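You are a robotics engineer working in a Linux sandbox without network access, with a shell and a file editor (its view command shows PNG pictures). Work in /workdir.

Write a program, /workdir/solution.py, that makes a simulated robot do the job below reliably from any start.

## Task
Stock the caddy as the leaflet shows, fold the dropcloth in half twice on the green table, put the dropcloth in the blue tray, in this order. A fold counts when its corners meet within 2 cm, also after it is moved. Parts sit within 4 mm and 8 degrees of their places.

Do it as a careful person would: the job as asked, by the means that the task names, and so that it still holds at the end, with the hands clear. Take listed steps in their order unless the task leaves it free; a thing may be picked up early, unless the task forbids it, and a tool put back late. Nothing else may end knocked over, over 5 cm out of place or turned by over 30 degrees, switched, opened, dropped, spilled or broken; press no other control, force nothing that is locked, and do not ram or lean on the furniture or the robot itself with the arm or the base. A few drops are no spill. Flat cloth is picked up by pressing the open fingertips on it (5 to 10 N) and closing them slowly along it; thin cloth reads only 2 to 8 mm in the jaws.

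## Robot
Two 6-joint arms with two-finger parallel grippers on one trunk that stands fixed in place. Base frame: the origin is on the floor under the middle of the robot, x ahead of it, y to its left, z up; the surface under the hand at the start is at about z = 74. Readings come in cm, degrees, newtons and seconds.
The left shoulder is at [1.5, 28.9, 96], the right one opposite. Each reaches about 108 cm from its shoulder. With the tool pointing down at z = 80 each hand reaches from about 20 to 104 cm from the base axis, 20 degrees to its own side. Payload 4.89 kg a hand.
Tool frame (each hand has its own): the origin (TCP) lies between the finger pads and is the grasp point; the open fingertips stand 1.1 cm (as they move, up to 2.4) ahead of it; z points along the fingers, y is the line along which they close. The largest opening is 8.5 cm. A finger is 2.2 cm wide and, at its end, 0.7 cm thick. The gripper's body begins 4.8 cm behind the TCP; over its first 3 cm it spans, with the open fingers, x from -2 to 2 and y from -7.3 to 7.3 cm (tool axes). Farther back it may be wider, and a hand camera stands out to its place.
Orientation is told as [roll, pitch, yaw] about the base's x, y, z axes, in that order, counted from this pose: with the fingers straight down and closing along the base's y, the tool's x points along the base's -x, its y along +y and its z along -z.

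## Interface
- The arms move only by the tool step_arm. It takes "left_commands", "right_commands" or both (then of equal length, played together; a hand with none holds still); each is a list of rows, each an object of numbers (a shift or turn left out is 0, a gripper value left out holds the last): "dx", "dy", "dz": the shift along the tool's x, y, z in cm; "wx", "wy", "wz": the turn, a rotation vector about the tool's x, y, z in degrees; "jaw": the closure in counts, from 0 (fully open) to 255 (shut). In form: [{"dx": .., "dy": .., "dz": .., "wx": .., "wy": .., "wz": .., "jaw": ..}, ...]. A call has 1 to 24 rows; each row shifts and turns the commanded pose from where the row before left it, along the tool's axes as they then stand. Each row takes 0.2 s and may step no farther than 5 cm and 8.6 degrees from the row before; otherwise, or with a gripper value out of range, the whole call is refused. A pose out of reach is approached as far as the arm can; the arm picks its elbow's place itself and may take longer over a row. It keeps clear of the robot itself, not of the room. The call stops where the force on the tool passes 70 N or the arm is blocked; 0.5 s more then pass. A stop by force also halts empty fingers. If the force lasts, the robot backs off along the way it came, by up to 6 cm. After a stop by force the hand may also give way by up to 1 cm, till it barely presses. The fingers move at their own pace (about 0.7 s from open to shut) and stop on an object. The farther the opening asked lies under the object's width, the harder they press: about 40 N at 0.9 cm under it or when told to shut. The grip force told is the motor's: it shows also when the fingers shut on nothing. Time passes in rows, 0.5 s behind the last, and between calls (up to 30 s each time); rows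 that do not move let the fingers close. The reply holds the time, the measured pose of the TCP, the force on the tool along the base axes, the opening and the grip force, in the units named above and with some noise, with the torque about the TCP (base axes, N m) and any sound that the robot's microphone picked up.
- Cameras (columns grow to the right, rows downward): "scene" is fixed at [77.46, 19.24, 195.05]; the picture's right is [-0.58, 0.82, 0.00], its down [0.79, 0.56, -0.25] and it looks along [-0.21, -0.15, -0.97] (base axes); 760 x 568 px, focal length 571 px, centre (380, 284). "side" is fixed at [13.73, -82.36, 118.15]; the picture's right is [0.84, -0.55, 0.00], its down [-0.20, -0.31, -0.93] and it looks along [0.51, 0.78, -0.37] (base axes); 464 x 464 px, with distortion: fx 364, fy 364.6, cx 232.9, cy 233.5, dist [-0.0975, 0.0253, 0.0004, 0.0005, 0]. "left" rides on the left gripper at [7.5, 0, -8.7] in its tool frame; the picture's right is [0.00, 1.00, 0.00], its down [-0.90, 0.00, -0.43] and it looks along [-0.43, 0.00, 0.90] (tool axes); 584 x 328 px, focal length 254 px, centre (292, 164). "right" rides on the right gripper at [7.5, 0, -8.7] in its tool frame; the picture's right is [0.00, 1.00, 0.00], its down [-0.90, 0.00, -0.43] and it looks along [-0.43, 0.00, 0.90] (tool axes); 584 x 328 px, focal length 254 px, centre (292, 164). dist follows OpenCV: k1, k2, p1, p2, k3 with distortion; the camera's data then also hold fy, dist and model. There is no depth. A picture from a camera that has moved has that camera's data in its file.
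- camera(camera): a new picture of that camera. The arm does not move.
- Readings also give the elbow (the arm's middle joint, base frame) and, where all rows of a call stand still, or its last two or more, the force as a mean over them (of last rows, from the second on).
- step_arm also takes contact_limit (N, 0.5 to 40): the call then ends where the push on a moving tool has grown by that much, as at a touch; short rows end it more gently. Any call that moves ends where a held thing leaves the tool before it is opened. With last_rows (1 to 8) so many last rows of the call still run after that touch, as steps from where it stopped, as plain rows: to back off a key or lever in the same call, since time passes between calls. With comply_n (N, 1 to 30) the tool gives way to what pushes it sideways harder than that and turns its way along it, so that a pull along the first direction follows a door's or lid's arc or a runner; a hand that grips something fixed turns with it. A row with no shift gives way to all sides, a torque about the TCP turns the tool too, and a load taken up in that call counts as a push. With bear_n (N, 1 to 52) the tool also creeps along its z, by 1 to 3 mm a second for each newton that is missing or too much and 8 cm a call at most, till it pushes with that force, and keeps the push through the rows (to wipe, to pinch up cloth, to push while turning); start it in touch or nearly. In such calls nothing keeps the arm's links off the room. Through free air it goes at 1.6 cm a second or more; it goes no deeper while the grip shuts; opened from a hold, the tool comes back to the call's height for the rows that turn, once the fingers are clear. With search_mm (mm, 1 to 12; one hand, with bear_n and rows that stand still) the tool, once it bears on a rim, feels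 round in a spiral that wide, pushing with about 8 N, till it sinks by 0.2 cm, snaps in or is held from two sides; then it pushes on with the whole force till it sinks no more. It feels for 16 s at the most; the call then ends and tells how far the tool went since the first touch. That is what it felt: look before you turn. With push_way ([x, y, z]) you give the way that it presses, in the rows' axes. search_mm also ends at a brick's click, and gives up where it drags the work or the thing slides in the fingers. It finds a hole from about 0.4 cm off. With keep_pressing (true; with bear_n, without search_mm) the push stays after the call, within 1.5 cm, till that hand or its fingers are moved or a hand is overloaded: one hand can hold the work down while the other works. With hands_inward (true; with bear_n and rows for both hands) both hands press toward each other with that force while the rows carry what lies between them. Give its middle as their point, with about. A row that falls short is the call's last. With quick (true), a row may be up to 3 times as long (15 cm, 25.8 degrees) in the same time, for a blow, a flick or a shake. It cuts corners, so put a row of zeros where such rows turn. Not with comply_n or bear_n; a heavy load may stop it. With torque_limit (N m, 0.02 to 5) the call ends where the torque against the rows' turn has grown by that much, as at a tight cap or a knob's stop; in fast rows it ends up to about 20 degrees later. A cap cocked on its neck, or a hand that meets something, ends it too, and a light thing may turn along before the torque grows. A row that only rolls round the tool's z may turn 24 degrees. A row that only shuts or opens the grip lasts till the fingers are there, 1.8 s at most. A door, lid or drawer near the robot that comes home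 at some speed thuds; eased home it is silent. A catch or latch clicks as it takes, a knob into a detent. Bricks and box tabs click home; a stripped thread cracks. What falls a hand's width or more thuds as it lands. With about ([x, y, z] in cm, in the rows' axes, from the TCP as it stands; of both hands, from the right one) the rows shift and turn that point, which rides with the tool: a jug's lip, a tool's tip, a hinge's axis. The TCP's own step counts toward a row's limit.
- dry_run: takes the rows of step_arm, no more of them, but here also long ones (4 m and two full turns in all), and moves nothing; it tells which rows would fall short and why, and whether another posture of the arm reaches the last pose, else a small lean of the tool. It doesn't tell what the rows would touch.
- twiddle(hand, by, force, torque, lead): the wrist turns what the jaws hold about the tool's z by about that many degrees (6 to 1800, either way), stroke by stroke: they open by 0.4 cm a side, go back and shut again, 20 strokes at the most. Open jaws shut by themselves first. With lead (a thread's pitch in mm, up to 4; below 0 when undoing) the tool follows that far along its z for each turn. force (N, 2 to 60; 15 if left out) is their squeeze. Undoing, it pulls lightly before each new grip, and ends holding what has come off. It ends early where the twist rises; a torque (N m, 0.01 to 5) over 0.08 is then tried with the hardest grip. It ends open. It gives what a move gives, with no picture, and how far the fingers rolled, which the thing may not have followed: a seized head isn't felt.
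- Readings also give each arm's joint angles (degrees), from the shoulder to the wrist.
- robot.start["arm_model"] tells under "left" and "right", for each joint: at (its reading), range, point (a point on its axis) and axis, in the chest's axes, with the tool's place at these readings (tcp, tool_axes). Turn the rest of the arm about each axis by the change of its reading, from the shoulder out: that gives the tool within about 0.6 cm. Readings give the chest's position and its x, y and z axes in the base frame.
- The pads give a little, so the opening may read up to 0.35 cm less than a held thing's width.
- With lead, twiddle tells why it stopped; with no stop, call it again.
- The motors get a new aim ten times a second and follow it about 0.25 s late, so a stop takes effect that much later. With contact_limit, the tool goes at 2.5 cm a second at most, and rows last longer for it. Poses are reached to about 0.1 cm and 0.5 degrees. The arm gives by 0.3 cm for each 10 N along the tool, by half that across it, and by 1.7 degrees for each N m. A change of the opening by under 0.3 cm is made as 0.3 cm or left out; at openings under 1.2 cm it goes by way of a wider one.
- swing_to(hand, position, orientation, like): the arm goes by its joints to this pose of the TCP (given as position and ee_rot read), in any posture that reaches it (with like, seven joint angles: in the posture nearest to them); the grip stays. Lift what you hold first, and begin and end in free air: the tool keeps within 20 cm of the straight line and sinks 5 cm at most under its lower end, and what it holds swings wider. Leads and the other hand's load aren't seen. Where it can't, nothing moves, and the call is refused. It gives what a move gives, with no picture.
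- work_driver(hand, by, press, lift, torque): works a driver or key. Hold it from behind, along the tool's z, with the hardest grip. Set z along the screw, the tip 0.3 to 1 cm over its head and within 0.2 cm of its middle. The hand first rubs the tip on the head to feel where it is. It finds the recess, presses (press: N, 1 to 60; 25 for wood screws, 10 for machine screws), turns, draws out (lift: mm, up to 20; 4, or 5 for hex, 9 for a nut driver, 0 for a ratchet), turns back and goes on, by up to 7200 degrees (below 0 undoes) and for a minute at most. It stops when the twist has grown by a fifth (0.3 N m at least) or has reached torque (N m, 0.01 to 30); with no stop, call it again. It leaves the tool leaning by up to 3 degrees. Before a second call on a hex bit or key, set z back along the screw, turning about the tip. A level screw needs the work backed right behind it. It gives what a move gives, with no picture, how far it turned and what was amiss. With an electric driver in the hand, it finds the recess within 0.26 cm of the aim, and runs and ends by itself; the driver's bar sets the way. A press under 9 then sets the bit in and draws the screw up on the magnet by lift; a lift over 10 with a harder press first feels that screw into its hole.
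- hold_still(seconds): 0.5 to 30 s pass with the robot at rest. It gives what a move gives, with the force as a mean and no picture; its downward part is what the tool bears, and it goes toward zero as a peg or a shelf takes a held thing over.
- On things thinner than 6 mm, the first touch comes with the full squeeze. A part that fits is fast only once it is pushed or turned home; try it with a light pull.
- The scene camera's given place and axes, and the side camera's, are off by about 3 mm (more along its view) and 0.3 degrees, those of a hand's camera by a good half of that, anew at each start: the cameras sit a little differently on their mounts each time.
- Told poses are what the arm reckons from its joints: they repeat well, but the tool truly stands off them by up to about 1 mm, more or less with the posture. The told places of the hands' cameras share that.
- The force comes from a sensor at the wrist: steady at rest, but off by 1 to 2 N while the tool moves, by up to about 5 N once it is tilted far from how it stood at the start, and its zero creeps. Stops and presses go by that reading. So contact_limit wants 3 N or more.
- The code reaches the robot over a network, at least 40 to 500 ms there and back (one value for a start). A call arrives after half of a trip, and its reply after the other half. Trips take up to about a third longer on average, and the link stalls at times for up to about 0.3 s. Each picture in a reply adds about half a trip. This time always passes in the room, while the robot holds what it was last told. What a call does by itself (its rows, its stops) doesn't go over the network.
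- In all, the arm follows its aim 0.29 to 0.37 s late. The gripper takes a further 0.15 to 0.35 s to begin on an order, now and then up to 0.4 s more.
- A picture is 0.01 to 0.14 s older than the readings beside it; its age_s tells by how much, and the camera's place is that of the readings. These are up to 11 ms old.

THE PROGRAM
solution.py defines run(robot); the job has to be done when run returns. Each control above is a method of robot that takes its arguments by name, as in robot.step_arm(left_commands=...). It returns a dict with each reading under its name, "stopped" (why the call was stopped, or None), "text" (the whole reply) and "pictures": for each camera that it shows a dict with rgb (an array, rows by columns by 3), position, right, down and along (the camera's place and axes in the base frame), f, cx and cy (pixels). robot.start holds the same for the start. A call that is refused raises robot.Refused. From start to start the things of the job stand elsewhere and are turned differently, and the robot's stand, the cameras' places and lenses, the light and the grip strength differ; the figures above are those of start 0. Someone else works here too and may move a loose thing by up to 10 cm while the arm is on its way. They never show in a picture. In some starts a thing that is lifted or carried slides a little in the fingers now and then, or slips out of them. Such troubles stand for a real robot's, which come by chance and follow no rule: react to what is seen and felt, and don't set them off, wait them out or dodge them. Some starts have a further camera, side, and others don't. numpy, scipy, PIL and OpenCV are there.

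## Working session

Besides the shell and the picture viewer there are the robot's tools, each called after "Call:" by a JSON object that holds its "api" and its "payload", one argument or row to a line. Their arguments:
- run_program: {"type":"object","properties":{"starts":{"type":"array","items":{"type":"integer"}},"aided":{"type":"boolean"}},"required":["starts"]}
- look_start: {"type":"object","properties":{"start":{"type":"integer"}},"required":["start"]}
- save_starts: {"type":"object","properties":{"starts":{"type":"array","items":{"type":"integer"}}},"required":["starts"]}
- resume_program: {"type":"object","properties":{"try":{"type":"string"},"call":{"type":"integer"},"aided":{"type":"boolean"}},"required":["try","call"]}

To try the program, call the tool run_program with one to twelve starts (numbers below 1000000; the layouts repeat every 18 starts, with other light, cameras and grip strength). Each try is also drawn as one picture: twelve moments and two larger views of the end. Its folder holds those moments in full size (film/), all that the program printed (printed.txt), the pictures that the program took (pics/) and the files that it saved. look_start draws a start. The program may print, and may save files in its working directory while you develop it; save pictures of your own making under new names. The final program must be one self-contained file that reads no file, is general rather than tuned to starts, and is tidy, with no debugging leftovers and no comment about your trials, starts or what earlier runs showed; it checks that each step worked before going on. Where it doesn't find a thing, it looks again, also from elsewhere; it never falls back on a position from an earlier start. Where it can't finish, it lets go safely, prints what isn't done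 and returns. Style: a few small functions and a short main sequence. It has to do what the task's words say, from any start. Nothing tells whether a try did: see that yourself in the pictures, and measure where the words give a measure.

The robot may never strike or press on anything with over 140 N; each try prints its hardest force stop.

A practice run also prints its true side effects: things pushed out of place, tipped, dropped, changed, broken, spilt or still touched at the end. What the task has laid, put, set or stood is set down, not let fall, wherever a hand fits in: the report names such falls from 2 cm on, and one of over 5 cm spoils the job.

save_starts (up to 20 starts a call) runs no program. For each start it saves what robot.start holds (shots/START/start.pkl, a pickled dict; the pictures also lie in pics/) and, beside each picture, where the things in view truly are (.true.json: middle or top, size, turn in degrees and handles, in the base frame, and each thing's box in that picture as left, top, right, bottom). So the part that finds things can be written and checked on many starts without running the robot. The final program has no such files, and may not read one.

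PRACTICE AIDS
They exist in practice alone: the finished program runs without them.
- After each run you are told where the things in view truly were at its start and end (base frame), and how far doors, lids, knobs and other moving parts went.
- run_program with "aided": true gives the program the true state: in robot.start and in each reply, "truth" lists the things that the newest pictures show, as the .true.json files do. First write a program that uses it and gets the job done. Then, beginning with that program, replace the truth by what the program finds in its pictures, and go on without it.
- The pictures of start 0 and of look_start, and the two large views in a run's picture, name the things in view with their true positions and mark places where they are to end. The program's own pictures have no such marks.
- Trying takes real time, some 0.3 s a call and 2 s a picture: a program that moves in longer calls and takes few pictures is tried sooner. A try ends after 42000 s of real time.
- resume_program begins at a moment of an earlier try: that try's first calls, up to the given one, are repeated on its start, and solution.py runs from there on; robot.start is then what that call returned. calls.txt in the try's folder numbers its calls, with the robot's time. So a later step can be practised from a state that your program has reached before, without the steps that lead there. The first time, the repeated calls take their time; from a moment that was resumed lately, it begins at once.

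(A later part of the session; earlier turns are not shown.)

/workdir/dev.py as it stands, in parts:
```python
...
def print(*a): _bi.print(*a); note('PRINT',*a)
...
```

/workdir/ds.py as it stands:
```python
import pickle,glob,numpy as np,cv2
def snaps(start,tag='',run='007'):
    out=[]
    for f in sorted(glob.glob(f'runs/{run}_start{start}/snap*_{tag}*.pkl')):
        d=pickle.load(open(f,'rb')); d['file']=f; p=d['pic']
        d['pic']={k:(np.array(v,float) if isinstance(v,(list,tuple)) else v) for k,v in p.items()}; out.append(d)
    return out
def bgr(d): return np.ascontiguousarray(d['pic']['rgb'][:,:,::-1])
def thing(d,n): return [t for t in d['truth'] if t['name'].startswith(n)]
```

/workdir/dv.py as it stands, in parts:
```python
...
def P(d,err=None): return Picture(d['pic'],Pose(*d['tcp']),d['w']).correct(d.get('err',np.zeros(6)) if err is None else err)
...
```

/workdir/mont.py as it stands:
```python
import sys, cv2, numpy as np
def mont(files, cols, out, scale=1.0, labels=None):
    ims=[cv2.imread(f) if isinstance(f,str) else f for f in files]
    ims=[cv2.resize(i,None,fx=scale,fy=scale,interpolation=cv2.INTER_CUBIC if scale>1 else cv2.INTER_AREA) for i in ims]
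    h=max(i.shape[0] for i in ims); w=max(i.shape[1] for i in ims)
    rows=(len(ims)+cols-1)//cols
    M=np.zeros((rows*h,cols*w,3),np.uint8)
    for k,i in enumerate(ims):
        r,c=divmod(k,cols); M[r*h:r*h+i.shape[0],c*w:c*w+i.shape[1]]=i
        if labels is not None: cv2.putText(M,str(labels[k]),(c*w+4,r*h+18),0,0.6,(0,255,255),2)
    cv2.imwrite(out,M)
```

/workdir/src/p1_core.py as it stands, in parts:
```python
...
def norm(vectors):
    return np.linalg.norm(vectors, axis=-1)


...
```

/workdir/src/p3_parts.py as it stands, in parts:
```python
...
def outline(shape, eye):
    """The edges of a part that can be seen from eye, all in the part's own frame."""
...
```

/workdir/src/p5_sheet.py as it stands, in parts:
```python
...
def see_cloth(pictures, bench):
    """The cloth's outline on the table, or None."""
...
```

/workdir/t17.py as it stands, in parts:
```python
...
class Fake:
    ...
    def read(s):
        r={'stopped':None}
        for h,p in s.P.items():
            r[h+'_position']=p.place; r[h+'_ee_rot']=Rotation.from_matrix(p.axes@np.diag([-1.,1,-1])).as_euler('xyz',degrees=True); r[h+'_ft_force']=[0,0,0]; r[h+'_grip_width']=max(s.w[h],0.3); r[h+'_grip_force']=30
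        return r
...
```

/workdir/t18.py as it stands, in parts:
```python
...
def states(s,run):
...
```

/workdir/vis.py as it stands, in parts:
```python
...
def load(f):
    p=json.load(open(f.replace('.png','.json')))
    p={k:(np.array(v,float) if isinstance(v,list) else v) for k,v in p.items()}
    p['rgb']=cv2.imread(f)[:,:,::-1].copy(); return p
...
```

```bash
cd /workdir
python3 - <<'E'
exec(open('dv.py').read())
for s in (18,24,25,26,19):
    print(s,[(len(d['truth']) if d['truth'] is not None else None) for d in (pickle.load(open(f,'rb')) for f in sorted(glob.glob(f'runs/012_start{s}/snap*.pkl')))][:22])
E
head -12 runs/012_start24/log.txt | cut -c1-200; grep -n "tray" runs/012_start24/log.txt | cut -c1-300; cat src/p4_stock.py src/p9_main.py
```

```text
18 [15, 0, 0, 0, 0, 0, 0, 0, 0, 0, 0, 0, 0, 0, 0, 0, 0, 0, 0, 0, 0, 0]
24 [15, 15, 15, 0, 0, 0, 0, 0, 0, 0, 0, 0, 0, 0, 0, 0, 0, 0, 0, 0, 0, 0]
25 [15, 15, 15, 0, 0, 0, 0, 0, 0, 0, 0, 0, 0, 0, 0, 0, 0, 0, 0, 0, 0, 0]
26 [15, 15, 15, 15, 15, 13, 12, 13, 13, 14, 14, 13, 13, 14, 14, 15, 15, 13, 13, 13, 13, 14]
19 [14, 14, 14, 14, 15, 12, 12, 14, 14, 15, 15, 12, 12, 12, 12, 12, 12, 15, 15, 15, 15, 12]
V {'force': 8, 'spread_w': 5.0, 'fold_w': 4.0, 'diagonal': False, 'tilt': 0, 'iron': False, 'land': 0.8, 'carry_w': 7}
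  > clear_parts l 7 [44.91, 44.91, 108.06] [-0.3, -0.2, 0.0] F [0.4, -0.4, 0.0] w 8.5 0.1 t 3.1 11 
  > clear_parts r 4 [74.79, -21.0, 105.94] [-0.2, 10.1, 0.1] F [0.7, 0.2, 0.0] w 1.52 0.0 t 5.4 16 
  snap 1 clear_parts r
  > clear_parts r 10 [78.34, -3.09, 79.86] [0.0, 0.1, 0.1] F [0.3, 0.0, 0.1] w 6.47 0.0 t 8.8 26 
  > clear_parts r 1 [78.35, -3.1, 79.89] [-0.1, 0.0, 0.1] F [0.1, 0.4, 0.1] w 4.49 28.9 t 10.8 33 
  > clear_parts r 18 [65.9, -64.87, 97.97] [-0.1, 0.0, 0.1] F [0.1, 0.4, -0.7] w 4.49 28.1 t 15.7 52 
  > clear_parts r 1 [65.91, -64.87, 98.01] [-0.1, 0.0, 0.1] F [0.5, 0.3, 0.1] w 8.03 0.0 t 17.3 56 
  > clear_parts r 11 [74.76, -20.96, 106.04] [-0.2, 9.8, 0.0] F [0.4, -0.1, -0.2] w 1.48 0.1 t 20.8 66 
  snap 2 clear_parts r
  > clear_parts r 9 [81.12, -13.2, 79.88] [0.0, 0.1, 0.0] F [0.2, 0.2, 0.6] w 6.44 0.1 t 24.0 74 
  > clear_parts r 1 [81.12, -13.2, 79.92] [0.0, 0.0, 0.0] F [0.2, 0.1, 0.5] w 4.49 28.0 t 26.0 81 
25:tray ((72.32 48.28) (32.69 25.22) 5.80) ()

# ---------------------------------------------------------------- stocking the caddy

CARRY = TABLE + 14
Grasp = namedtuple("Grasp", "tool hover over exit")


class Part:
    """A part, its seat in the caddy's frame, and the height at which it meets that seat."""

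    def __init__(self, name, shape, colour, seat, rim, rivals=()):
        self.name, self.shape, self.tint, self.rivals = name, shape, colour, rivals
        self.seat, self.rim = vec(*seat), rim
        self.pose, self.held, self.seated = None, None, False


def leaflet_parts(patches):
    """The parts in the leaflet's order; each pot belongs in the well behind the patch of its colour."""
    white = patches[norm(patches[:, :2]).argmin()]
    return [Part("sanding block", BLOCK, white + (0.03, -0.02, -1.1), SLOT, CADDY_TOP),
            Part("tape roll", TAPE, white + (-0.49, 0.49, -0.4), HUB, TABLE + 2.4),
            Part("filler bottle", BOTTLE, white + (0.62, -0.85, -0.7), HUB, TABLE + 2.4),
            *(Part("roller sleeve", SLEEVE, white + (0.03, -0.58, -0.4), peg, TABLE + 6) for peg in PEGS),
            *(Part("sample pot", POT, patch, (WELL_X, y), CADDY_TOP, patches) for patch, y in zip(patches, WELLS_Y))]


def solid_of(shape, pose):
    radius = shape.radius + 0.07 * (shape is POT)
    return Solid(pose.place[:2], heading(pose.axes[:, 0]), vec(*shape.half), radius,
                 pose.place[2], pose.place[2] + shape.height)


class Bench:
    """Where the caddy, the parts and the furniture were last seen."""

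    def __init__(self, caddy, corner, shelf, parts):
        self.caddy, self.corner, self.shelf, self.parts = caddy, corner, shelf, parts

    def in_caddy(self, xy, z):
        return Pose(placed(vec(*xy, z), self.caddy[:2], self.caddy[2]), spin(self.caddy[2]))

    def caddy_solids(self):
        blocks = [((0, 0), (9.2, 13), 0, CADDY_FLOOR), ((-5.4, 0), (3.8, 13), 0, CADDY_TOP),
                  (SLOT, (5.2, 1.9), 0, CADDY_TOP), *((peg, (0, 0), 0.35, TABLE + 6) for peg in PEGS)]
        return [Solid(self.in_caddy(xy, 0).place[:2], self.caddy[2], vec(*half), radius, TABLE, top)
                for xy, half, radius, top in blocks]

    def stocked_caddy(self):
        return Solid(self.caddy[:2], self.caddy[2], vec(9.2, 13), 0, TABLE, CADDY_FLOOR + 10)

    def part_solids(self, without=None):
        poses = [(part, self.in_caddy(part.seat, CADDY_FLOOR) if part.seated else part.pose) for part in self.parts]
        return [solid_of(part.shape, pose) for part, pose in poses if pose and part is not without]

    def furniture(self):
        """The table, and the leaflet's stand with its shelf, legs and sloping board."""
        return [Solid(self.corner + (35, 63), 0, vec(35, 63), 0, 0, TABLE),
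                Solid(self.shelf + (10, 0), 0, vec(10, 22.4), 0, SHELF_TOP - 1.8, SHELF_TOP),
                Solid(self.shelf + (12.5, 0), 0, vec(10, 20), 0, TABLE, SHELF_TOP),
                Solid(self.shelf + (11, 0), 0, vec(10, 21.5), 0, SHELF_TOP, SHELF_TOP + 27, 0.72)]

    def solids(self, without=None):
        return self.furniture() + self.caddy_solids() + self.part_solids(without)


def survey_views(arms, caddy):
    """Pictures that together cover the table around the caddy."""
    rise(arms, RIGHT)
    eyes = ((2, 4, 38, 18), (4, 25, 40, 15), (18, 22, 40, 10), (18, 4, 40, 10), (22, -9, 35, 12))
    return [arms.view(RIGHT, vec(caddy[:2] + (x, y), TABLE + z), 0, pitch, 1.5) for x, y, z, pitch in eyes]


def rise(arms, hand, height=CARRY + 4.5):
    if arms.aim[hand].place[2] < height - 0.5:
        arms.move(hand, at_height(arms.aim[hand], height), step=3)


def study_bench(arms):
    """Find the caddy, calibrate the right camera on it, then find the furniture and the parts."""
    for eye in ((42, -35), (58, -35), (45, -10), (35, -55), (45, 15)):
        first = arms.view(RIGHT, vec(*eye, TABLE + 48), width=1.5)
        caddy = find_caddy([first], vec(*eye) + (8, 0), (28, 32))
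        if caddy is not None:
            break
    else:
        raise Setback("the caddy was not found")
    views = ((-3, -4, 30, 70, 15), (-3, 4, 30, -70, 15), (-5, 0, 34, 0, 20))
    close = [arms.view(RIGHT, vec(caddy[:2] + (x, y), TABLE + z), yaw, pitch) for x, y, z, yaw, pitch in views]
    wide = survey_views(arms, caddy)
    caddy, arms.camera_error[RIGHT] = calibrate([first, wide[0], *close], caddy)
    pictures = [picture.correct(arms.camera_error[RIGHT]) for picture in [first, *close, *wide]]
    bench = Bench(caddy, *find_furniture(pictures, caddy), leaflet_parts(patch_tints(close[-1], caddy)))
    note("bench", bench.caddy, bench.corner - caddy[:2], bench.shelf - caddy[:2])
    find_parts(pictures, bench)
    return bench


def find_parts(pictures, bench):
    """Note where each part that is not yet seated stands."""
    low, high = bench.corner - 1, vec(bench.shelf[0] + 2, bench.caddy[1] + 45)
    for part in bench.parts:
        part.pose = None
    for part in bench.parts:
        if not part.seated:
            others = bench.part_solids()
            found = find_standing(pictures, part, (low + high) / 2, (high - low) / 2, 0.2)
            part.pose = next((pose for pose in found if gap(pose.place + (0, 0, 2), others) > 1), None)


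def survey(arms, bench):
    pictures = survey_views(arms, bench.caddy)
    locate_caddy(pictures[0], bench, bench.part_solids())
    find_parts(pictures, bench)


def locate_caddy(picture, bench, solids):
    caddy, quality = fit_caddy([picture], bench.caddy, solids)
    note("caddy", caddy, quality)
    if quality < 0.6:
        caddy = find_caddy([picture], bench.caddy[:2], (13, 13))
    if caddy is None:
        raise Setback("the caddy is not where it was")
    bench.caddy = caddy


def locate_part(arms, part):
    """Measure a part from close above."""
    if part.pose is None:
        raise Setback("it was not found")
    rise(arms, RIGHT)
    picture = arms.view(RIGHT, vec(part.pose.place[:2] - (8, 0), TABLE + 26.5), 0, 0, part.shape.width + 1.4)
    found = find_standing([picture], part, part.pose.place[:2], (1.5, 1.5), 0.1)
    if not found:
        raise Setback("it is no longer where it was")
    part.pose = found[0]


def grasp_poses(shape, pose):
    """Tool poses that would hold a standing part, each with a cost for being awkward."""
    yaws, offsets, rolls = range(-120, 121, 15), (0,), (0,)
    if shape is BLOCK:
        yaws = [wrap(heading(pose.axes[:, 0]) + flip) for flip in (0, 180)]
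        offsets, rolls = (0, -1.5, 1.5, -3, 3, -3.8, 3.8), (0, -7, 7)
    sides = (-4.38, 4.38) if shape is TAPE else (0,)
    pitches = (0, -15, 15, -30, 30, -45, 45, -60, 60)
    for yaw, pitch, roll, offset, side, share in product(yaws, pitches, rolls, offsets, sides, (1, 0.7)):
        axes = tool_axes(yaw, pitch, roll)
        pad = pose.place + placed(vec(offset, side, shape.height - shape.depth * share + 1), (0, 0), yaw)
        cost = abs(yaw) / 400 + abs(offset) / 15 + abs(pitch) / 50 + 0.5 * bool(pitch or roll) + 0.7 * (1 - share)
        yield cost, Pose(pad - axes[:, 2] * (fingertip(shape.width) - 1), axes)


def check_grasp(bench, part, tool):
    """The way to and from a grasp, and the least room that the hand and the part have on it."""
    shape, solids = part.shape, bench.solids(part)
    hand = spread_out(tool, hand_points(shape.width + 1.4))
    body = hand[(hand - tool.place) @ tool.axes[:, 2] < -5]
    back = -6 * tool.axes[:, 2]
    over = back + (0, 0, max(0, CARRY - hand[:, 2].min() - back[2]))
    room = min(gap(hand + vec(0, 0, 0), solids).min(), gap(body, [solid_of(shape, part.pose)]).min(),
               *(gap(hand + back + (over - back) * share, solids).min() for share in (0, 0.3, 0.6)))
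    rim = spread_out(part.pose, shape.top[:, 0])
    overlap = rim[:, 0].max() - bench.shelf[0] + 1.2 if rim[:, 1].min() < bench.shelf[1] + 23.5 else 0
    exits = [vec(0, 0, 0.4)]
    if overlap > 0:
        exits = [vec(-overlap, overlap * slant, 0.4) for slant in (0, -0.6, 0.6, -1.2, 1.2, -2, 2)]
    both = np.concatenate([hand, rim])
    rooms = [min(gap(both + way + (0, 0, lift), solids).min() for lift in (0, 3, 6)) for way in exits]
    best = int(np.argmax(np.minimum(rooms, 0.8)))
    return min(room, rooms[best]), Grasp(tool, shifted(tool, back), shifted(tool, over), exits[best])


def plan_grasp(arms, bench, part):
    """The least awkward grasp that has room and is in reach, or None."""
    rated = []
    for cost, tool in sorted(grasp_poses(part.shape, part.pose), key=lambda entry: entry[0]):
        if len(rated) > 6 and max(entry[0] for entry in rated) > 1.1 - cost:
            break
        room, grasp = check_grasp(bench, part, tool)
        if room > 0.25:
            rated.append((min(room, 1.1) - cost, room, grasp))
    for _, room, grasp in sorted(rated, key=lambda entry: -entry[0])[:25]:
        if arms.reaches({RIGHT: [grasp.over, grasp.hover, grasp.tool, shifted(grasp.tool, grasp.exit + (0, 0, CARRY - TABLE))]}):
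            note("grasp", part.name, room, grasp.tool.place, grasp.tool.axes[:, 2], heading(-grasp.tool.axes[:, 0]), grasp.exit)
            return grasp
    return None


def holds(arms, part):
    return abs(arms.width(RIGHT) - part.shape.width) < 0.4 and arms.squeeze(RIGHT) > 4


def pick_up(arms, part, grasp):
    """Take a part and lift it over the others; its pose in the tool frame goes into part.held."""
    shape = part.shape
    arms.move(RIGHT, grasp.over, width=shape.width + 1.4)
    if arms.feel(RIGHT, grasp.hover, grasp.tool):
        guesses = [shifted(part.pose, vec(shift, 0)) for shift in around(0.4)]
        pose, quality = best_fit([arms.look(RIGHT)], shape, guesses, STANDING)
        note("before closing", pose.place - part.pose.place, quality)
        if quality > FAIR_FIT - 0.1 and norm(pose.place - part.pose.place) < 0.6:
            arms.grip([RIGHT], shape.width - (0.4 if shape is TAPE else 0.7))
    if not holds(arms, part):
        arms.grip([RIGHT], shape.width + 1.4)
        arms.move(RIGHT, grasp.hover, grasp.over, step=1.5)
        raise Setback("the fingers did not get hold of it")
    part.held, part.pose = relative(grasp.tool, part.pose), None
    out = shifted(grasp.tool, grasp.exit)
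    up = shifted(out, (0, 0, CARRY - TABLE - grasp.exit[2]))
    arms.move(RIGHT, out, out, up, up, step=(0.8, 1, 3, 1))


def carrying(held, pose):
    """The tool pose that brings a held part to this pose."""
    return compose(pose, relative(held, Pose(np.zeros(3), np.eye(3))))


def plan_release(arms, bench, part, spot, turns):
    """Of the part's possible turns at a spot, the one that leaves the hand most room; None if there is none."""
    hand, solids, rated = hand_points(part.shape.width + 0.8), bench.solids(part), []
    for angle in turns:
        tool = carrying(part.held, Pose(spot.place, spot.axes @ spin(angle)))
        room = gap(spread_out(tool, hand), solids).min()
        if room > 0.05:
            rated.append((min(room, 0.7) - abs(wrap(heading(tool.axes[:, 1]) - 90)) / 100, angle, tool))
    for _, angle, tool in sorted(rated, key=lambda entry: -entry[0])[:12]:
        if arms.reaches({RIGHT: [shifted(tool, (0, 0, CARRY - spot.place[2])), tool]}):
            return angle
    return None


def measure_held(arms, bench, part):
    """Measure the part in the fingers and the caddy under it in one picture."""
    if not holds(arms, part):
        raise Setback("it slipped out of the fingers")
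    picture = arms.look(RIGHT)
    held, quality = find_in_hand(picture, part.shape, part.held)
    note("held", held.place - part.held.place, turn_between(part.held.axes, held.axes), quality)
    if quality > FAIR_FIT:
        part.held = held
    locate_caddy(picture, bench, bench.part_solids() + [solid_of(part.shape, compose(picture.tool, part.held))])


def insert(arms, bench, part):
    """Lower the held part into its seat; tells whether it went in."""
    turns = (0, 180) if part.shape is BLOCK else range(0, 360, 5)
    angle = plan_release(arms, bench, part, bench.in_caddy(part.seat, CADDY_FLOOR), turns)
    if angle is None:
        return False

    def tool(xy, z):
        spot = bench.in_caddy(xy, z)
        return carrying(part.held, Pose(spot.place, spot.axes @ spin(angle)))

    for shift in [vec(0, 0), *around(0.14)[:5]]:
        arms.move(RIGHT, tool((WELL_X, part.seat[1]), CARRY), step=4)
        measure_held(arms, bench, part)
        above, start = tool(part.seat + shift, CARRY), tool(part.seat + shift, part.rim + 0.7)
        arms.move(RIGHT, above, above, start, step=2.5)
        error = vec((compose(arms.pose(RIGHT), part.held).place - compose(start, part.held).place)[:2], 0)
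        end = shifted(tool(part.seat + shift, CADDY_FLOOR - 0.7), -error)
        arms.feel(RIGHT, shifted(start, -error), end, limit=5, step=0.3)
        foot = compose(arms.pose(RIGHT), part.held).place[2]
        note("insert", part.name, shift, error, foot)
        if holds(arms, part) and foot < (part.rim + 0.35 if part.shape is TAPE else CADDY_FLOOR + 0.8):
            return True
        arms.move(RIGHT, above, above, step=2)
    return False


def let_go(arms, part):
    arms.grip([RIGHT], part.shape.width + 0.8)
    part.held = None
    clear = shifted(arms.aim[RIGHT], -6 * arms.aim[RIGHT].axes[:, 2])
    arms.move(RIGHT, clear, at_height(clear, max(clear.place[2], CARRY + 4.5)), step=(2, 3))


def set_aside(arms, bench, part):
    """Stand the held part on the roomiest free spot of the table."""
    spots = level_grid(bench.caddy[:2] + (13, 12), (14, 18), TABLE + 2, 2).reshape(-1, 3)
    shelf = Solid(bench.shelf + (7, 0), 0, vec(10, 24), 0, TABLE, SHELF_TOP)
    cloth_side = Solid(bench.caddy[:2] + (0, 56), 0, vec(60, 30), 0, TABLE, SHELF_TOP)
    room = gap(spots, bench.caddy_solids()[1:] + bench.part_solids(part) + [shelf, cloth_side]
               + [bench.caddy_solids()[0]._replace(top=SHELF_TOP)])
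    for index in np.argsort(-room)[:6]:
        spot = Pose(vec(spots[index, :2], TABLE), np.eye(3))
        angle = plan_release(arms, bench, part, spot, (0, 180) if part.shape is BLOCK else range(0, 360, 15))
        if angle is not None:
            down = carrying(part.held, Pose(spot.place, spin(angle)))
            above = shifted(down, (0, 0, CARRY - TABLE))
            arms.move(RIGHT, at_height(arms.aim[RIGHT], max(arms.aim[RIGHT].place[2], above.place[2])), above, above,
                      shifted(down, (0, 0, 2.5)), step=3)
            arms.feel(RIGHT, shifted(down, (0, 0, -0.3)), limit=4, step=0.3)
            part.pose = Pose(spot.place, spin(angle))
            return let_go(arms, part)
    raise Unfinished(f"there is no room to put the {part.name} down")


def is_seated(pictures, bench, part):
    seat = bench.in_caddy(part.seat, CADDY_FLOOR)
    pose, quality = fit_part(pictures, part.shape, seat, (0.3, 0.3, 0.2, 1, 1, 2), bench.part_solids(part))
    note("seated?", part.name, pose.place - seat.place, quality)
    return quality > 0.42 and norm(pose.place - seat.place) < 0.7


def make_room(arms, bench, part):
    """Move the nearest loose neighbour of a part out of the way."""
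    others = [other for other in bench.parts if other.pose and other is not part]
    for other in sorted(others, key=lambda other: norm(other.pose.place - part.pose.place))[:2]:
        locate_part(arms, other)
        grasp = plan_grasp(arms, bench, other)
        if grasp:
            pick_up(arms, other, grasp)
            return set_aside(arms, bench, other)
    raise Setback("there is no room to take hold of it")


def advance(arms, bench, part):
    """Bring a part into its seat, or at least a step nearer to that."""
    locate_part(arms, part)
    grasp = plan_grasp(arms, bench, part)
    if grasp is None:
        return make_room(arms, bench, part)
    pick_up(arms, part, grasp)
    if grasp.tool.axes[2, 2] > -0.999 or not insert(arms, bench, part):
        return set_aside(arms, bench, part)
    let_go(arms, part)
    part.seated = is_seated([arms.look(RIGHT)], bench, part)


def recover(arms, bench):
    """After a setback: put down what is held and look the table over again."""
    for part in bench.parts:
        if part.held and holds(arms, part):
            set_aside(arms, bench, part)
        part.held = None
    survey(arms, bench)


def stock_caddy(arms, bench):
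    for part in bench.parts:
        for _ in range(7):
            try:
                advance(arms, bench, part)
            except Setback as setback:
                print(f"{part.name}: {setback}")
                recover(arms, bench)
            if part.seated:
                break
        else:
            raise Unfinished(f"the {part.name} is not in the caddy")


# ---------------------------------------------------------------- the job

def run(robot):
    arms = Arms(robot)
    arms.move(LEFT, Pose(vec(45, 45, 108), tool_axes()))
    bench = study_bench(arms)
    stock_caddy(arms, bench)
```

```bash
cd /workdir; sed -n 1,140p src/p2_vision.py; cat t17.py
```

```text
# ---------------------------------------------------------------- pictures

PRIOR_WEIGHT = 2.0


class Picture:
    """A picture from a hand's camera, with the fingers masked out."""

    def __init__(self, data, tool, width):
        self.rgb = np.asarray(data["rgb"], np.float32)
        self.tool = tool
        self.told = Pose(vec(*data["position"]), np.array([data[k] for k in ("right", "down", "along")]).T)
        self.focal, self.centre = data["f"], vec(data["cx"], data["cy"])
        self.correct(np.zeros(6))
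        self.free = np.ones(self.rgb.shape[:2], np.uint8)
        for finger in spread_out(tool, finger_sections(width)):
            for pair in zip(finger, finger[1:]):
                self.hide(np.concatenate(pair))
        self.free = cv2.erode(self.free, np.ones((11, 11), np.uint8))

    def hide(self, corners):
        """Mask out a convex body."""
        cv2.fillConvexPoly(self.free, cv2.convexHull(self.pixels(corners).clip(-2e4, 2e4).astype(np.int32)), 0)

    def correct(self, error):
        """Allow for the camera's shift and turn on its mount."""
        self.eye = self.told.place + self.told.axes @ error[:3]
        self.axes = self.told.axes @ turn(error[3:])
        return self

    def pixels(self, points):
        local = (points - self.eye) @ self.axes
        return self.centre + self.focal * local[..., :2] / np.maximum(local[..., 2:], 0.1)

    def shows(self, points, solids=()):
        """Which points are in the picture and hidden neither by the fingers nor by the solids."""
        seen = sample(self.free, self.pixels(points), cv2.BORDER_CONSTANT) > 0
        if solids:
            sight = points[:, None] + unit(self.eye - points)[:, None] * np.arange(0.6, 16, 0.4)[:, None]
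            seen &= gap(sight, solids).min(1) > 0.15
        return seen

    def colours(self, points):
        return sample(self.rgb, self.pixels(points))


def sample(image, pixels, border=cv2.BORDER_REPLICATE):
    grid = (pixels - 0.5).reshape(len(pixels), -1, 2).astype(np.float32)
    values = cv2.remap(image, grid, None, cv2.INTER_LINEAR, borderMode=border)
    return values.reshape(pixels.shape[:-1] + image.shape[2:])


def level_grid(centre, half, z, cell):
    """Points of a level grid; its rows run along x and its columns along y."""
    x, y = (c + np.arange(-h, h + cell / 2, cell) for c, h in zip(centre, half))
    return np.stack(np.meshgrid(x, y, [z], indexing="ij"), -1)[:, :, 0]


def edge_directions(picture, grid):
    """The doubled direction of the colour edges on a grid, as complex numbers no longer than 1."""
    image = np.log(cv2.GaussianBlur(picture.rgb, (0, 0), 0.8) + 12)
    view = sample(image, picture.pixels(grid))
    slope = np.gradient(view, axis=0) + 1j * np.gradient(view, axis=1)
    energy = (np.abs(slope) ** 2).sum(-1)
    seen = picture.shows(grid)
    noise = 12 * np.median(energy[seen]) if seen.any() else 1
    return seen * (slope ** 2).sum(-1) / (energy + noise + 1e-9), seen.astype(np.float32)


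def match_level(pictures, grid, outline, yaws):
    """For each yaw and grid point: how many pieces of a level outline lie on edges, and how many are seen."""
    cell = grid[1, 0, 0] - grid[0, 0, 0]
    field, cover = map(sum, zip(*(edge_directions(picture, grid) for picture in pictures)))
    size = int(norm(outline[..., :2]).max() / cell) + 1
    sums = []
    for yaw in yaws:
        edges = placed(outline, (0, 0), yaw)
        along = unit(edges[:, 1] - edges[:, 0]) @ (1, 1j, 0)
        kernel = np.zeros((2 * size + 1,) * 2, complex)
        kernel[tuple(np.round(edges[:, 0, :2].T / cell).astype(int) + size)] = -along ** 2
        sums.append((correlate(field.real, kernel.real) + correlate(field.imag, kernel.imag),
                     np.maximum(correlate(cover, np.abs(kernel)), 0.7 * np.abs(kernel).sum())))
    return np.array(sums)


def correlate(image, kernel):
    return cv2.filter2D(image.astype(np.float32), -1, kernel.astype(np.float32), borderType=cv2.BORDER_CONSTANT)


def best_matches(pictures, centre, half, cell, outline, yaws=(0,), count=1):
    """The best separate places in a region for an outline made of level edges, as (score, xy, yaw)."""
    grid = level_grid(centre, np.add(half, norm(outline[..., :2]).max()), 0, cell)
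    levels = np.round(outline[:, 0, 2] * 2)
    sums = sum(match_level(pictures, grid + vec(0, 0, part[:, 0, 2].mean()), part, yaws)
               for part in (outline[levels == level] for level in set(levels)))
    scores = sums[:, 0] / sums[:, 1]
    score = np.where((np.abs(grid[..., :2] - centre) <= half).all(-1), scores.max(0), -1)
    matches = []
    for _ in range(count):
        peak = np.unravel_index(score.argmax(), score.shape)
        matches.append((score[peak], grid[peak][:2], yaws[scores.argmax(0)[peak]]))
        score[norm(grid - grid[peak]) < 1.5] = -1
    return matches


def nearest_edges(picture, edges, reach):
    """For each edge piece: the colour edge across it in the picture, its normal and its weight."""
    pixels = picture.pixels(edges)
    along = unit(pixels[:, 1] - pixels[:, 0])
    normal = along @ [[0, 1], [-1, 0]]
    steps = np.arange(-reach - 1.5, reach + 1.6, 0.5)
    strip = normal[:, None, None] * steps[:, None, None] + along[:, None, None] * vec(-2, -1, 0, 1, 2)[:, None]
    profile = sample(picture.rgb, pixels[:, :1, None] + strip).mean(2)
    slope, steps = norm(profile[:, 4:] - profile[:, :-4]), steps[2:-2]
    before, middle, after = slope[:, :-2], slope[:, 1:-1], slope[:, 2:]
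    peaks = middle * (middle >= np.maximum(before, after)) * np.exp(-(steps[1:-1] / reach) ** 2)
    best = np.arange(len(edges)), peaks.argmax(1)
    offset = steps[1:-1][best[1]] + 0.25 * ((after - before) / (2 * middle - before - after + 1e-6))[best].clip(-1, 1)
    weight = (peaks[best] > 0) * middle[best] ** 2 / (middle[best] ** 2 + 8 ** 2)
    return pixels[:, 0] + normal * offset[:, None], normal, weight


def fit_edges(model, guess, spread, solids=(), reaches=(5, 3, 2)):
    """Fit the numbers of model(numbers) -> [(picture, edge pieces)] to the pictures' edges.

    Returns the numbers and the share of the visible edge pieces that agree with them.
    """
    numbers = np.array(guess, float)

    def misfits(trial):
        return np.concatenate([((picture.pixels(edges[seen, 0]) - target) * normal).sum(1)
                               for (picture, edges), (seen, target, normal, _) in zip(model(trial), found)])

    for reach in reaches:
        found = []
        for picture, edges in model(numbers):
            seen = picture.shows(edges[:, 0], solids)
            found.append((seen, *(values[seen] for values in nearest_edges(picture, edges, reach))))
        weight = np.concatenate([entry[3] for entry in found])
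exec(open('dv.py').read())
def truth(*a): pass
tr=truth
class Fake:
    class Refused(Exception): pass
    def __init__(s):
        s.P={LEFT:Pose(vec(45,45,108),tool_axes()),RIGHT:Pose(vec(45,-30,108),tool_axes())}; s.w={LEFT:8.5,RIGHT:8.5}; s.start=s.read(); s.log=[]
    def read(s):
        r={'stopped':None}
        for h,p in s.P.items():
            r[h+'_position']=p.place; r[h+'_ee_rot']=Rotation.from_matrix(p.axes@np.diag([-1.,1,-1])).as_euler('xyz',degrees=True); r[h+'_ft_force']=[0,0,0]; r[h+'_grip_width']=max(s.w[h],0.3); r[h+'_grip_force']=30
        return r
    def dry_run(s,**k): return {'text':'ok'}
    def camera(s,camera): return {'pictures':{camera:S[0]['pic']}}
    def step_arm(s,**k):
        for h in HANDS:
            for row in k.get(h+'_commands',[]):
                d=vec(*[row.get(n,0) for n in('dx','dy','dz')]); w=vec(*[row.get(n,0) for n in('wx','wy','wz')]); assert norm(d)<5 and norm(w)<8.6
                s.P[h]=compose(s.P[h],Pose(d,turn(w)))
                if 'jaw' in row: s.w[h]=8.52-0.0334*row['jaw']
            assert len(k.get(h+'_commands',[]))<=24
        r=s.read(); print(*[(np.round(r[h+'_position'],1).tolist(),np.round(r[h+'_ee_rot']).tolist()) for h in HANDS],[x for x in k if 'comm' not in x]); return r
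S=snaps(25,'',run='011'); b=bench_at(39,-33); b.tray=see_tray([P(S[0])],b); print(work_centre(b))
sh=see_cloth([P(S[0])],b); arms=Arms(Fake()); spread(arms,b,sh)
def rect(x0,x1,y0,y1):
    o=np.concatenate([np.linspace(a,c,150,endpoint=False) for a,c in (((x0,y0),(x1,y0)),((x1,y0),(x1,y1)),((x1,y1),(x0,y1)),((x0,y1),(x0,y0)))]); return Sheet(o,(x1-x0)*(y1-y0),o.mean(0),[],True)
print(fit_rectangle(rect(30,65,-15,25).outline))
V['diagonal']=True; print('fold1'); fold(arms,rect(30,65,-15,25),vec(0,1)); V['tilt']=30; print('fold2'); fold(arms,rect(30,65,5,25),vec(-1,0)); V['carry_w']=5; print('carry'); carry_to_tray(arms,b,rect(30,47,5,25))
```

```bash
cd /workdir; cat > t20.py <<'E'
exec(open('t18.py').read().split("if __name__")[0])
def corner_fit(outline,xy):
    k=norm(outline-xy).argmin(); lines=[]; worst=0
    for side in (-1,1):
        p=outline[(k+side*np.arange(8,45))%len(outline)]; m=p.mean(0); d=np.linalg.svd(p-m)[2]; worst=max(worst,np.abs((p-m)@d[1]).max()); lines.append((d[1],d[1]@m,d[0]*np.sign(d[0]@(m-xy))))
    c=np.linalg.solve([l[0] for l in lines],[l[1] for l in lines])
    return c,np.degrees(np.arccos(lines[0][2]@lines[1][2])),worst,norm(outline-c).min()
R=[]
for s in (19,20,21,22,23,26,27,28,29):
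    b,St=states(s,'012')
    for i,(ds,marks) in enumerate(St):
        if i==0: continue
        pics=[P(d) for d in ds]; sh=see_cloth(pics,b); c=[t for d in ds for t in thing(d,'dropcloth')]
        if not c or not sh: continue
        C=np.array(c[0]['own_corners'])
        for t in sh.tips:
            if t.quality>0.5:
                q,a,w,g=corner_fit(sh.outline,t.xy); k=norm(C[:,:2]-t.xy).argmin()
                R.append((t.quality,norm(C[k,:2]-t.xy),norm(C[k,:2]-q),(C[k,:2]-q)@t.inward,C[k,2]-74,a,w,g,s,i))
R=np.array(sorted(R,reverse=True)); print('qual dtip dfit inw z ang worst gap'); print(R)
E
python3 t20.py
```

```text
qual dtip dfit inw z ang worst gap
[[  0.98   0.58   0.75  -0.74   0.5   94.58   0.27   0.12  29.     5.  ]
 [  0.97   2.27   2.28  -2.03  -1.5  100.59   0.21   0.03  26.     5.  ]
 [  0.97   1.5    1.56  -0.76   0.2   84.79   0.27   0.29  26.     4.  ]
 [  0.96   0.15   0.24   0.12   0.3   91.26   0.15   0.09  19.     3.  ]
 [  0.96   0.29   0.4   -0.37   0.1   86.84   0.74   0.05  28.     1.  ]
 [  0.96   0.79   0.88  -0.88   0.1   92.52   0.77   0.05  27.     1.  ]
 [  0.96   0.45   0.23  -0.22   0.1   91.61   0.15   0.23  26.     2.  ]
 [  0.95   3.09   1.27   0.79   0.1   84.94   0.52   0.33  29.     3.  ]
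 [  0.95   0.45   0.78  -0.72   0.1  101.48   0.38   0.07  22.     1.  ]
 [  0.94   0.45   0.55  -0.54   1.4   96.54   0.7    0.07  29.     2.  ]
 [  0.94   0.3    0.13  -0.01   0.1   90.22   0.1    0.2   21.     2.  ]
 [  0.94   1.42   1.3   -0.88  -3.4   95.46   0.08   0.12  26.     4.  ]
 [  0.93   0.29   0.43  -0.21   3.    95.71   0.45   0.31  28.     3.  ]
 [  0.92   8.37   8.57   8.29   1.7   88.57   0.28   0.3   23.     2.  ]
 [  0.91   4.66   4.62   4.45   0.1  103.23   0.13   0.03  21.     1.  ]
 [  0.9    0.66   0.3   -0.3    0.1   84.02   0.73   0.39  19.     2.  ]
 [  0.88  11.28  12.37   5.38   0.8   99.12   1.11   0.26  22.     1.  ]
 [  0.87   0.25   0.34   0.25   0.1   83.1    0.24   0.53  22.     2.  ]
 [  0.87   0.34   0.43  -0.09   0.1  100.24   0.13   0.16  21.     4.  ]
 [  0.86   0.39   1.99  -0.8    0.1  107.17   0.45   0.36  26.     5.  ]
 [  0.86   0.73   0.54  -0.5    0.1   81.14   0.38   0.28  23.     1.  ]
 [  0.86   6.99   7.4    5.23   0.1   89.06   0.2    0.39  26.     3.  ]
 [  0.85   2.49   2.02   0.79   0.1   97.91   0.66   0.27  27.     3.  ]
 [  0.84   1.05   1.54   0.26   0.1  100.28   0.45   0.05  19.     4.  ]
 [  0.84   1.62   1.     1.     2.3   90.66   0.79   0.44  20.     3.  ]
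 [  0.84   4.47   4.78   3.23   0.1   91.79   0.23   0.21  26.     3.  ]
 [  0.83   0.19   0.96  -0.68   0.1   95.95   0.88   0.09  19.     1.  ]
 [  0.83   0.31   0.62   0.11   0.2   96.46   0.54   0.58  26.     3.  ]
 [  0.83   0.74   0.08   0.05   0.1   77.44   0.3    0.79  29.     1.  ]
 [  0.82   3.57   0.72   0.39   0.1  113.43   1.21   0.07  19.     1.  ]
 [  0.82   1.63   1.33   1.32   2.4   93.56   0.41   0.31  26.     2.  ]
 [  0.82   3.07   3.73   2.62   0.1   90.62   0.19   0.57  26.     1.  ]
 [  0.81   3.52   3.52   3.15   0.2   89.4    0.39   0.72  27.     1.  ]
 [  0.81   0.43   0.2    0.11   1.9   71.7    0.76   0.5   28.     2.  ]
 [  0.8    0.58   0.23   0.05   0.1   94.12   0.85   0.25  22.     3.  ]
 [  0.8    0.36   2.75  -1.23   0.1   72.57   0.94   0.09  27.     2.  ]
 [  0.8    3.96   4.82   4.35   0.1   89.77   0.49   0.91  28.     3.  ]
 [  0.79   0.34   0.06  -0.05   0.1   91.24   0.85   0.3   28.     5.  ]
 [  0.79   2.93   3.16   1.2    1.3   92.44   0.73   0.12  28.     1.  ]
 [  0.79   5.04   5.08   4.42   1.9   92.76   0.42   0.53  26.     1.  ]
 [  0.78   0.39   0.73   0.69   0.1   93.44   0.3    0.46  28.     4.  ]
 [  0.77   1.39   1.6    1.16   0.1   94.2    0.5    0.06  19.     3.  ]
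 [  0.77   9.2    9.77   8.12   0.1   75.87   1.35   0.53  22.     2.  ]
 [  0.77   8.69   8.02   6.41   0.6   94.24   0.37   0.52  19.     5.  ]
 [  0.76   0.76   0.1   -0.06   0.1  106.66   0.14   0.11  28.     2.  ]
 [  0.76   0.22   0.26  -0.04   0.1  102.8    0.18   0.19  21.     5.  ]
 [  0.75   0.48   2.76  -1.1    0.1   70.63   0.92   0.1   27.     1.  ]
 [  0.75   1.89   2.52   0.86   1.7   99.53   0.37   0.11  19.     5.  ]
 [  0.74   0.66   0.16  -0.02   0.1  101.6    0.8    0.14  22.     4.  ]
 [  0.74   0.25   0.34   0.32   0.1   95.16   0.2    0.51  21.     3.  ]
 [  0.74  10.7   11.88  11.71   0.8   76.46   0.7    1.24  19.     3.  ]
 [  0.74   1.31   1.66  -0.6    1.3  121.83   0.78   0.65  19.     1.  ]
 [  0.73   0.36   0.38  -0.17   0.1   99.98   0.83   0.16  28.     2.  ]
 [  0.71   8.48  10.66   1.13   1.2  146.     1.1    0.19  23.     2.  ]
 [  0.7    0.37   1.52   1.3    0.1   74.65   0.68   1.33  22.     4.  ]
 [  0.7    0.16   1.35   1.33   0.1   76.24   0.64   1.31  22.     5.  ]
 [  0.7    0.61   2.36  -1.28   0.8  125.83   1.15   0.17  23.     1.  ]
 [  0.69   2.26   2.71   2.52   0.1   85.51   0.67   0.65  22.     2.  ]
 [  0.69   0.31   1.46   0.93   0.2   73.96   0.71   1.08  22.     3.  ]
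 [  0.68   0.64   0.73  -0.72   0.1  108.     0.66   0.08  27.     2.  ]
 [  0.67   2.79   2.89   2.4    0.1   61.59   0.59   1.39  29.     2.  ]
 [  0.65   1.94   2.09   1.89   0.1  110.16   0.9    0.31  20.     2.  ]
 [  0.65   2.9    2.72  -2.36  -1.3   76.13   0.05   0.16  29.     4.  ]
 [  0.65   1.93   2.15   1.91   0.1  109.41   0.91   0.35  20.     1.  ]
 [  0.64   2.29   3.12  -0.02   2.4  117.66   0.53   0.51  19.     4.  ]
 [  0.64   3.44   3.46   3.17   0.1  110.06   0.58   0.3   28.     3.  ]
 [  0.63   0.61   0.27  -0.22   0.1   99.48   0.67   0.35  27.     3.  ]
 [  0.62   3.53   3.82   2.69   0.5   95.51   0.64   0.29  23.     2.  ]
 [  0.61   0.59   1.27   0.65   0.1   66.22   0.64   1.48  29.     5.  ]
 [  0.6    2.67   2.99   2.41   0.1   99.14   0.14   0.41  29.     4.  ]
 [  0.58   2.82   3.01   2.66   0.1  108.45   0.94   0.35  20.     3.  ]
 [  0.58  12.7   12.68  12.58   0.4  107.06   0.11   0.12  19.     2.  ]
 [  0.57   0.85   0.31  -0.29   0.1  108.47   0.8    0.23  22.     5.  ]
 [  0.55   2.75   3.16   2.57   0.1   99.07   0.2    0.53  29.     3.  ]
 [  0.55   3.7    1.3    0.79   0.4  120.57   1.     0.07  29.     1.  ]
 [  0.54   0.2    2.37   2.12   1.    50.29   0.55   2.18  26.     1.  ]
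 [  0.54   2.59   3.23   2.86   0.2   79.93   0.65   1.6   19.     2.  ]
 [  0.54   8.76   9.62   8.81   0.2   91.99   0.76   0.82  21.     2.  ]
 [  0.53  11.     8.87   8.67   0.1  120.1    1.05   0.57  22.     3.  ]
 [  0.53   4.18   4.58   4.19   0.1   49.     1.01   3.13  21.     1.  ]
 [  0.53   1.94   3.34   0.7    2.2   58.07   0.83   0.57  28.     1.  ]
 [  0.52   0.67   0.36   0.13   0.1  101.14   1.03   0.77  29.     2.  ]
 [  0.52   9.48  12.67  11.41   0.1   44.96   1.14   3.28  22.     2.  ]
 [  0.51   0.74   0.46  -0.21   3.1   67.48   0.4    0.78  22.     1.  ]]
```

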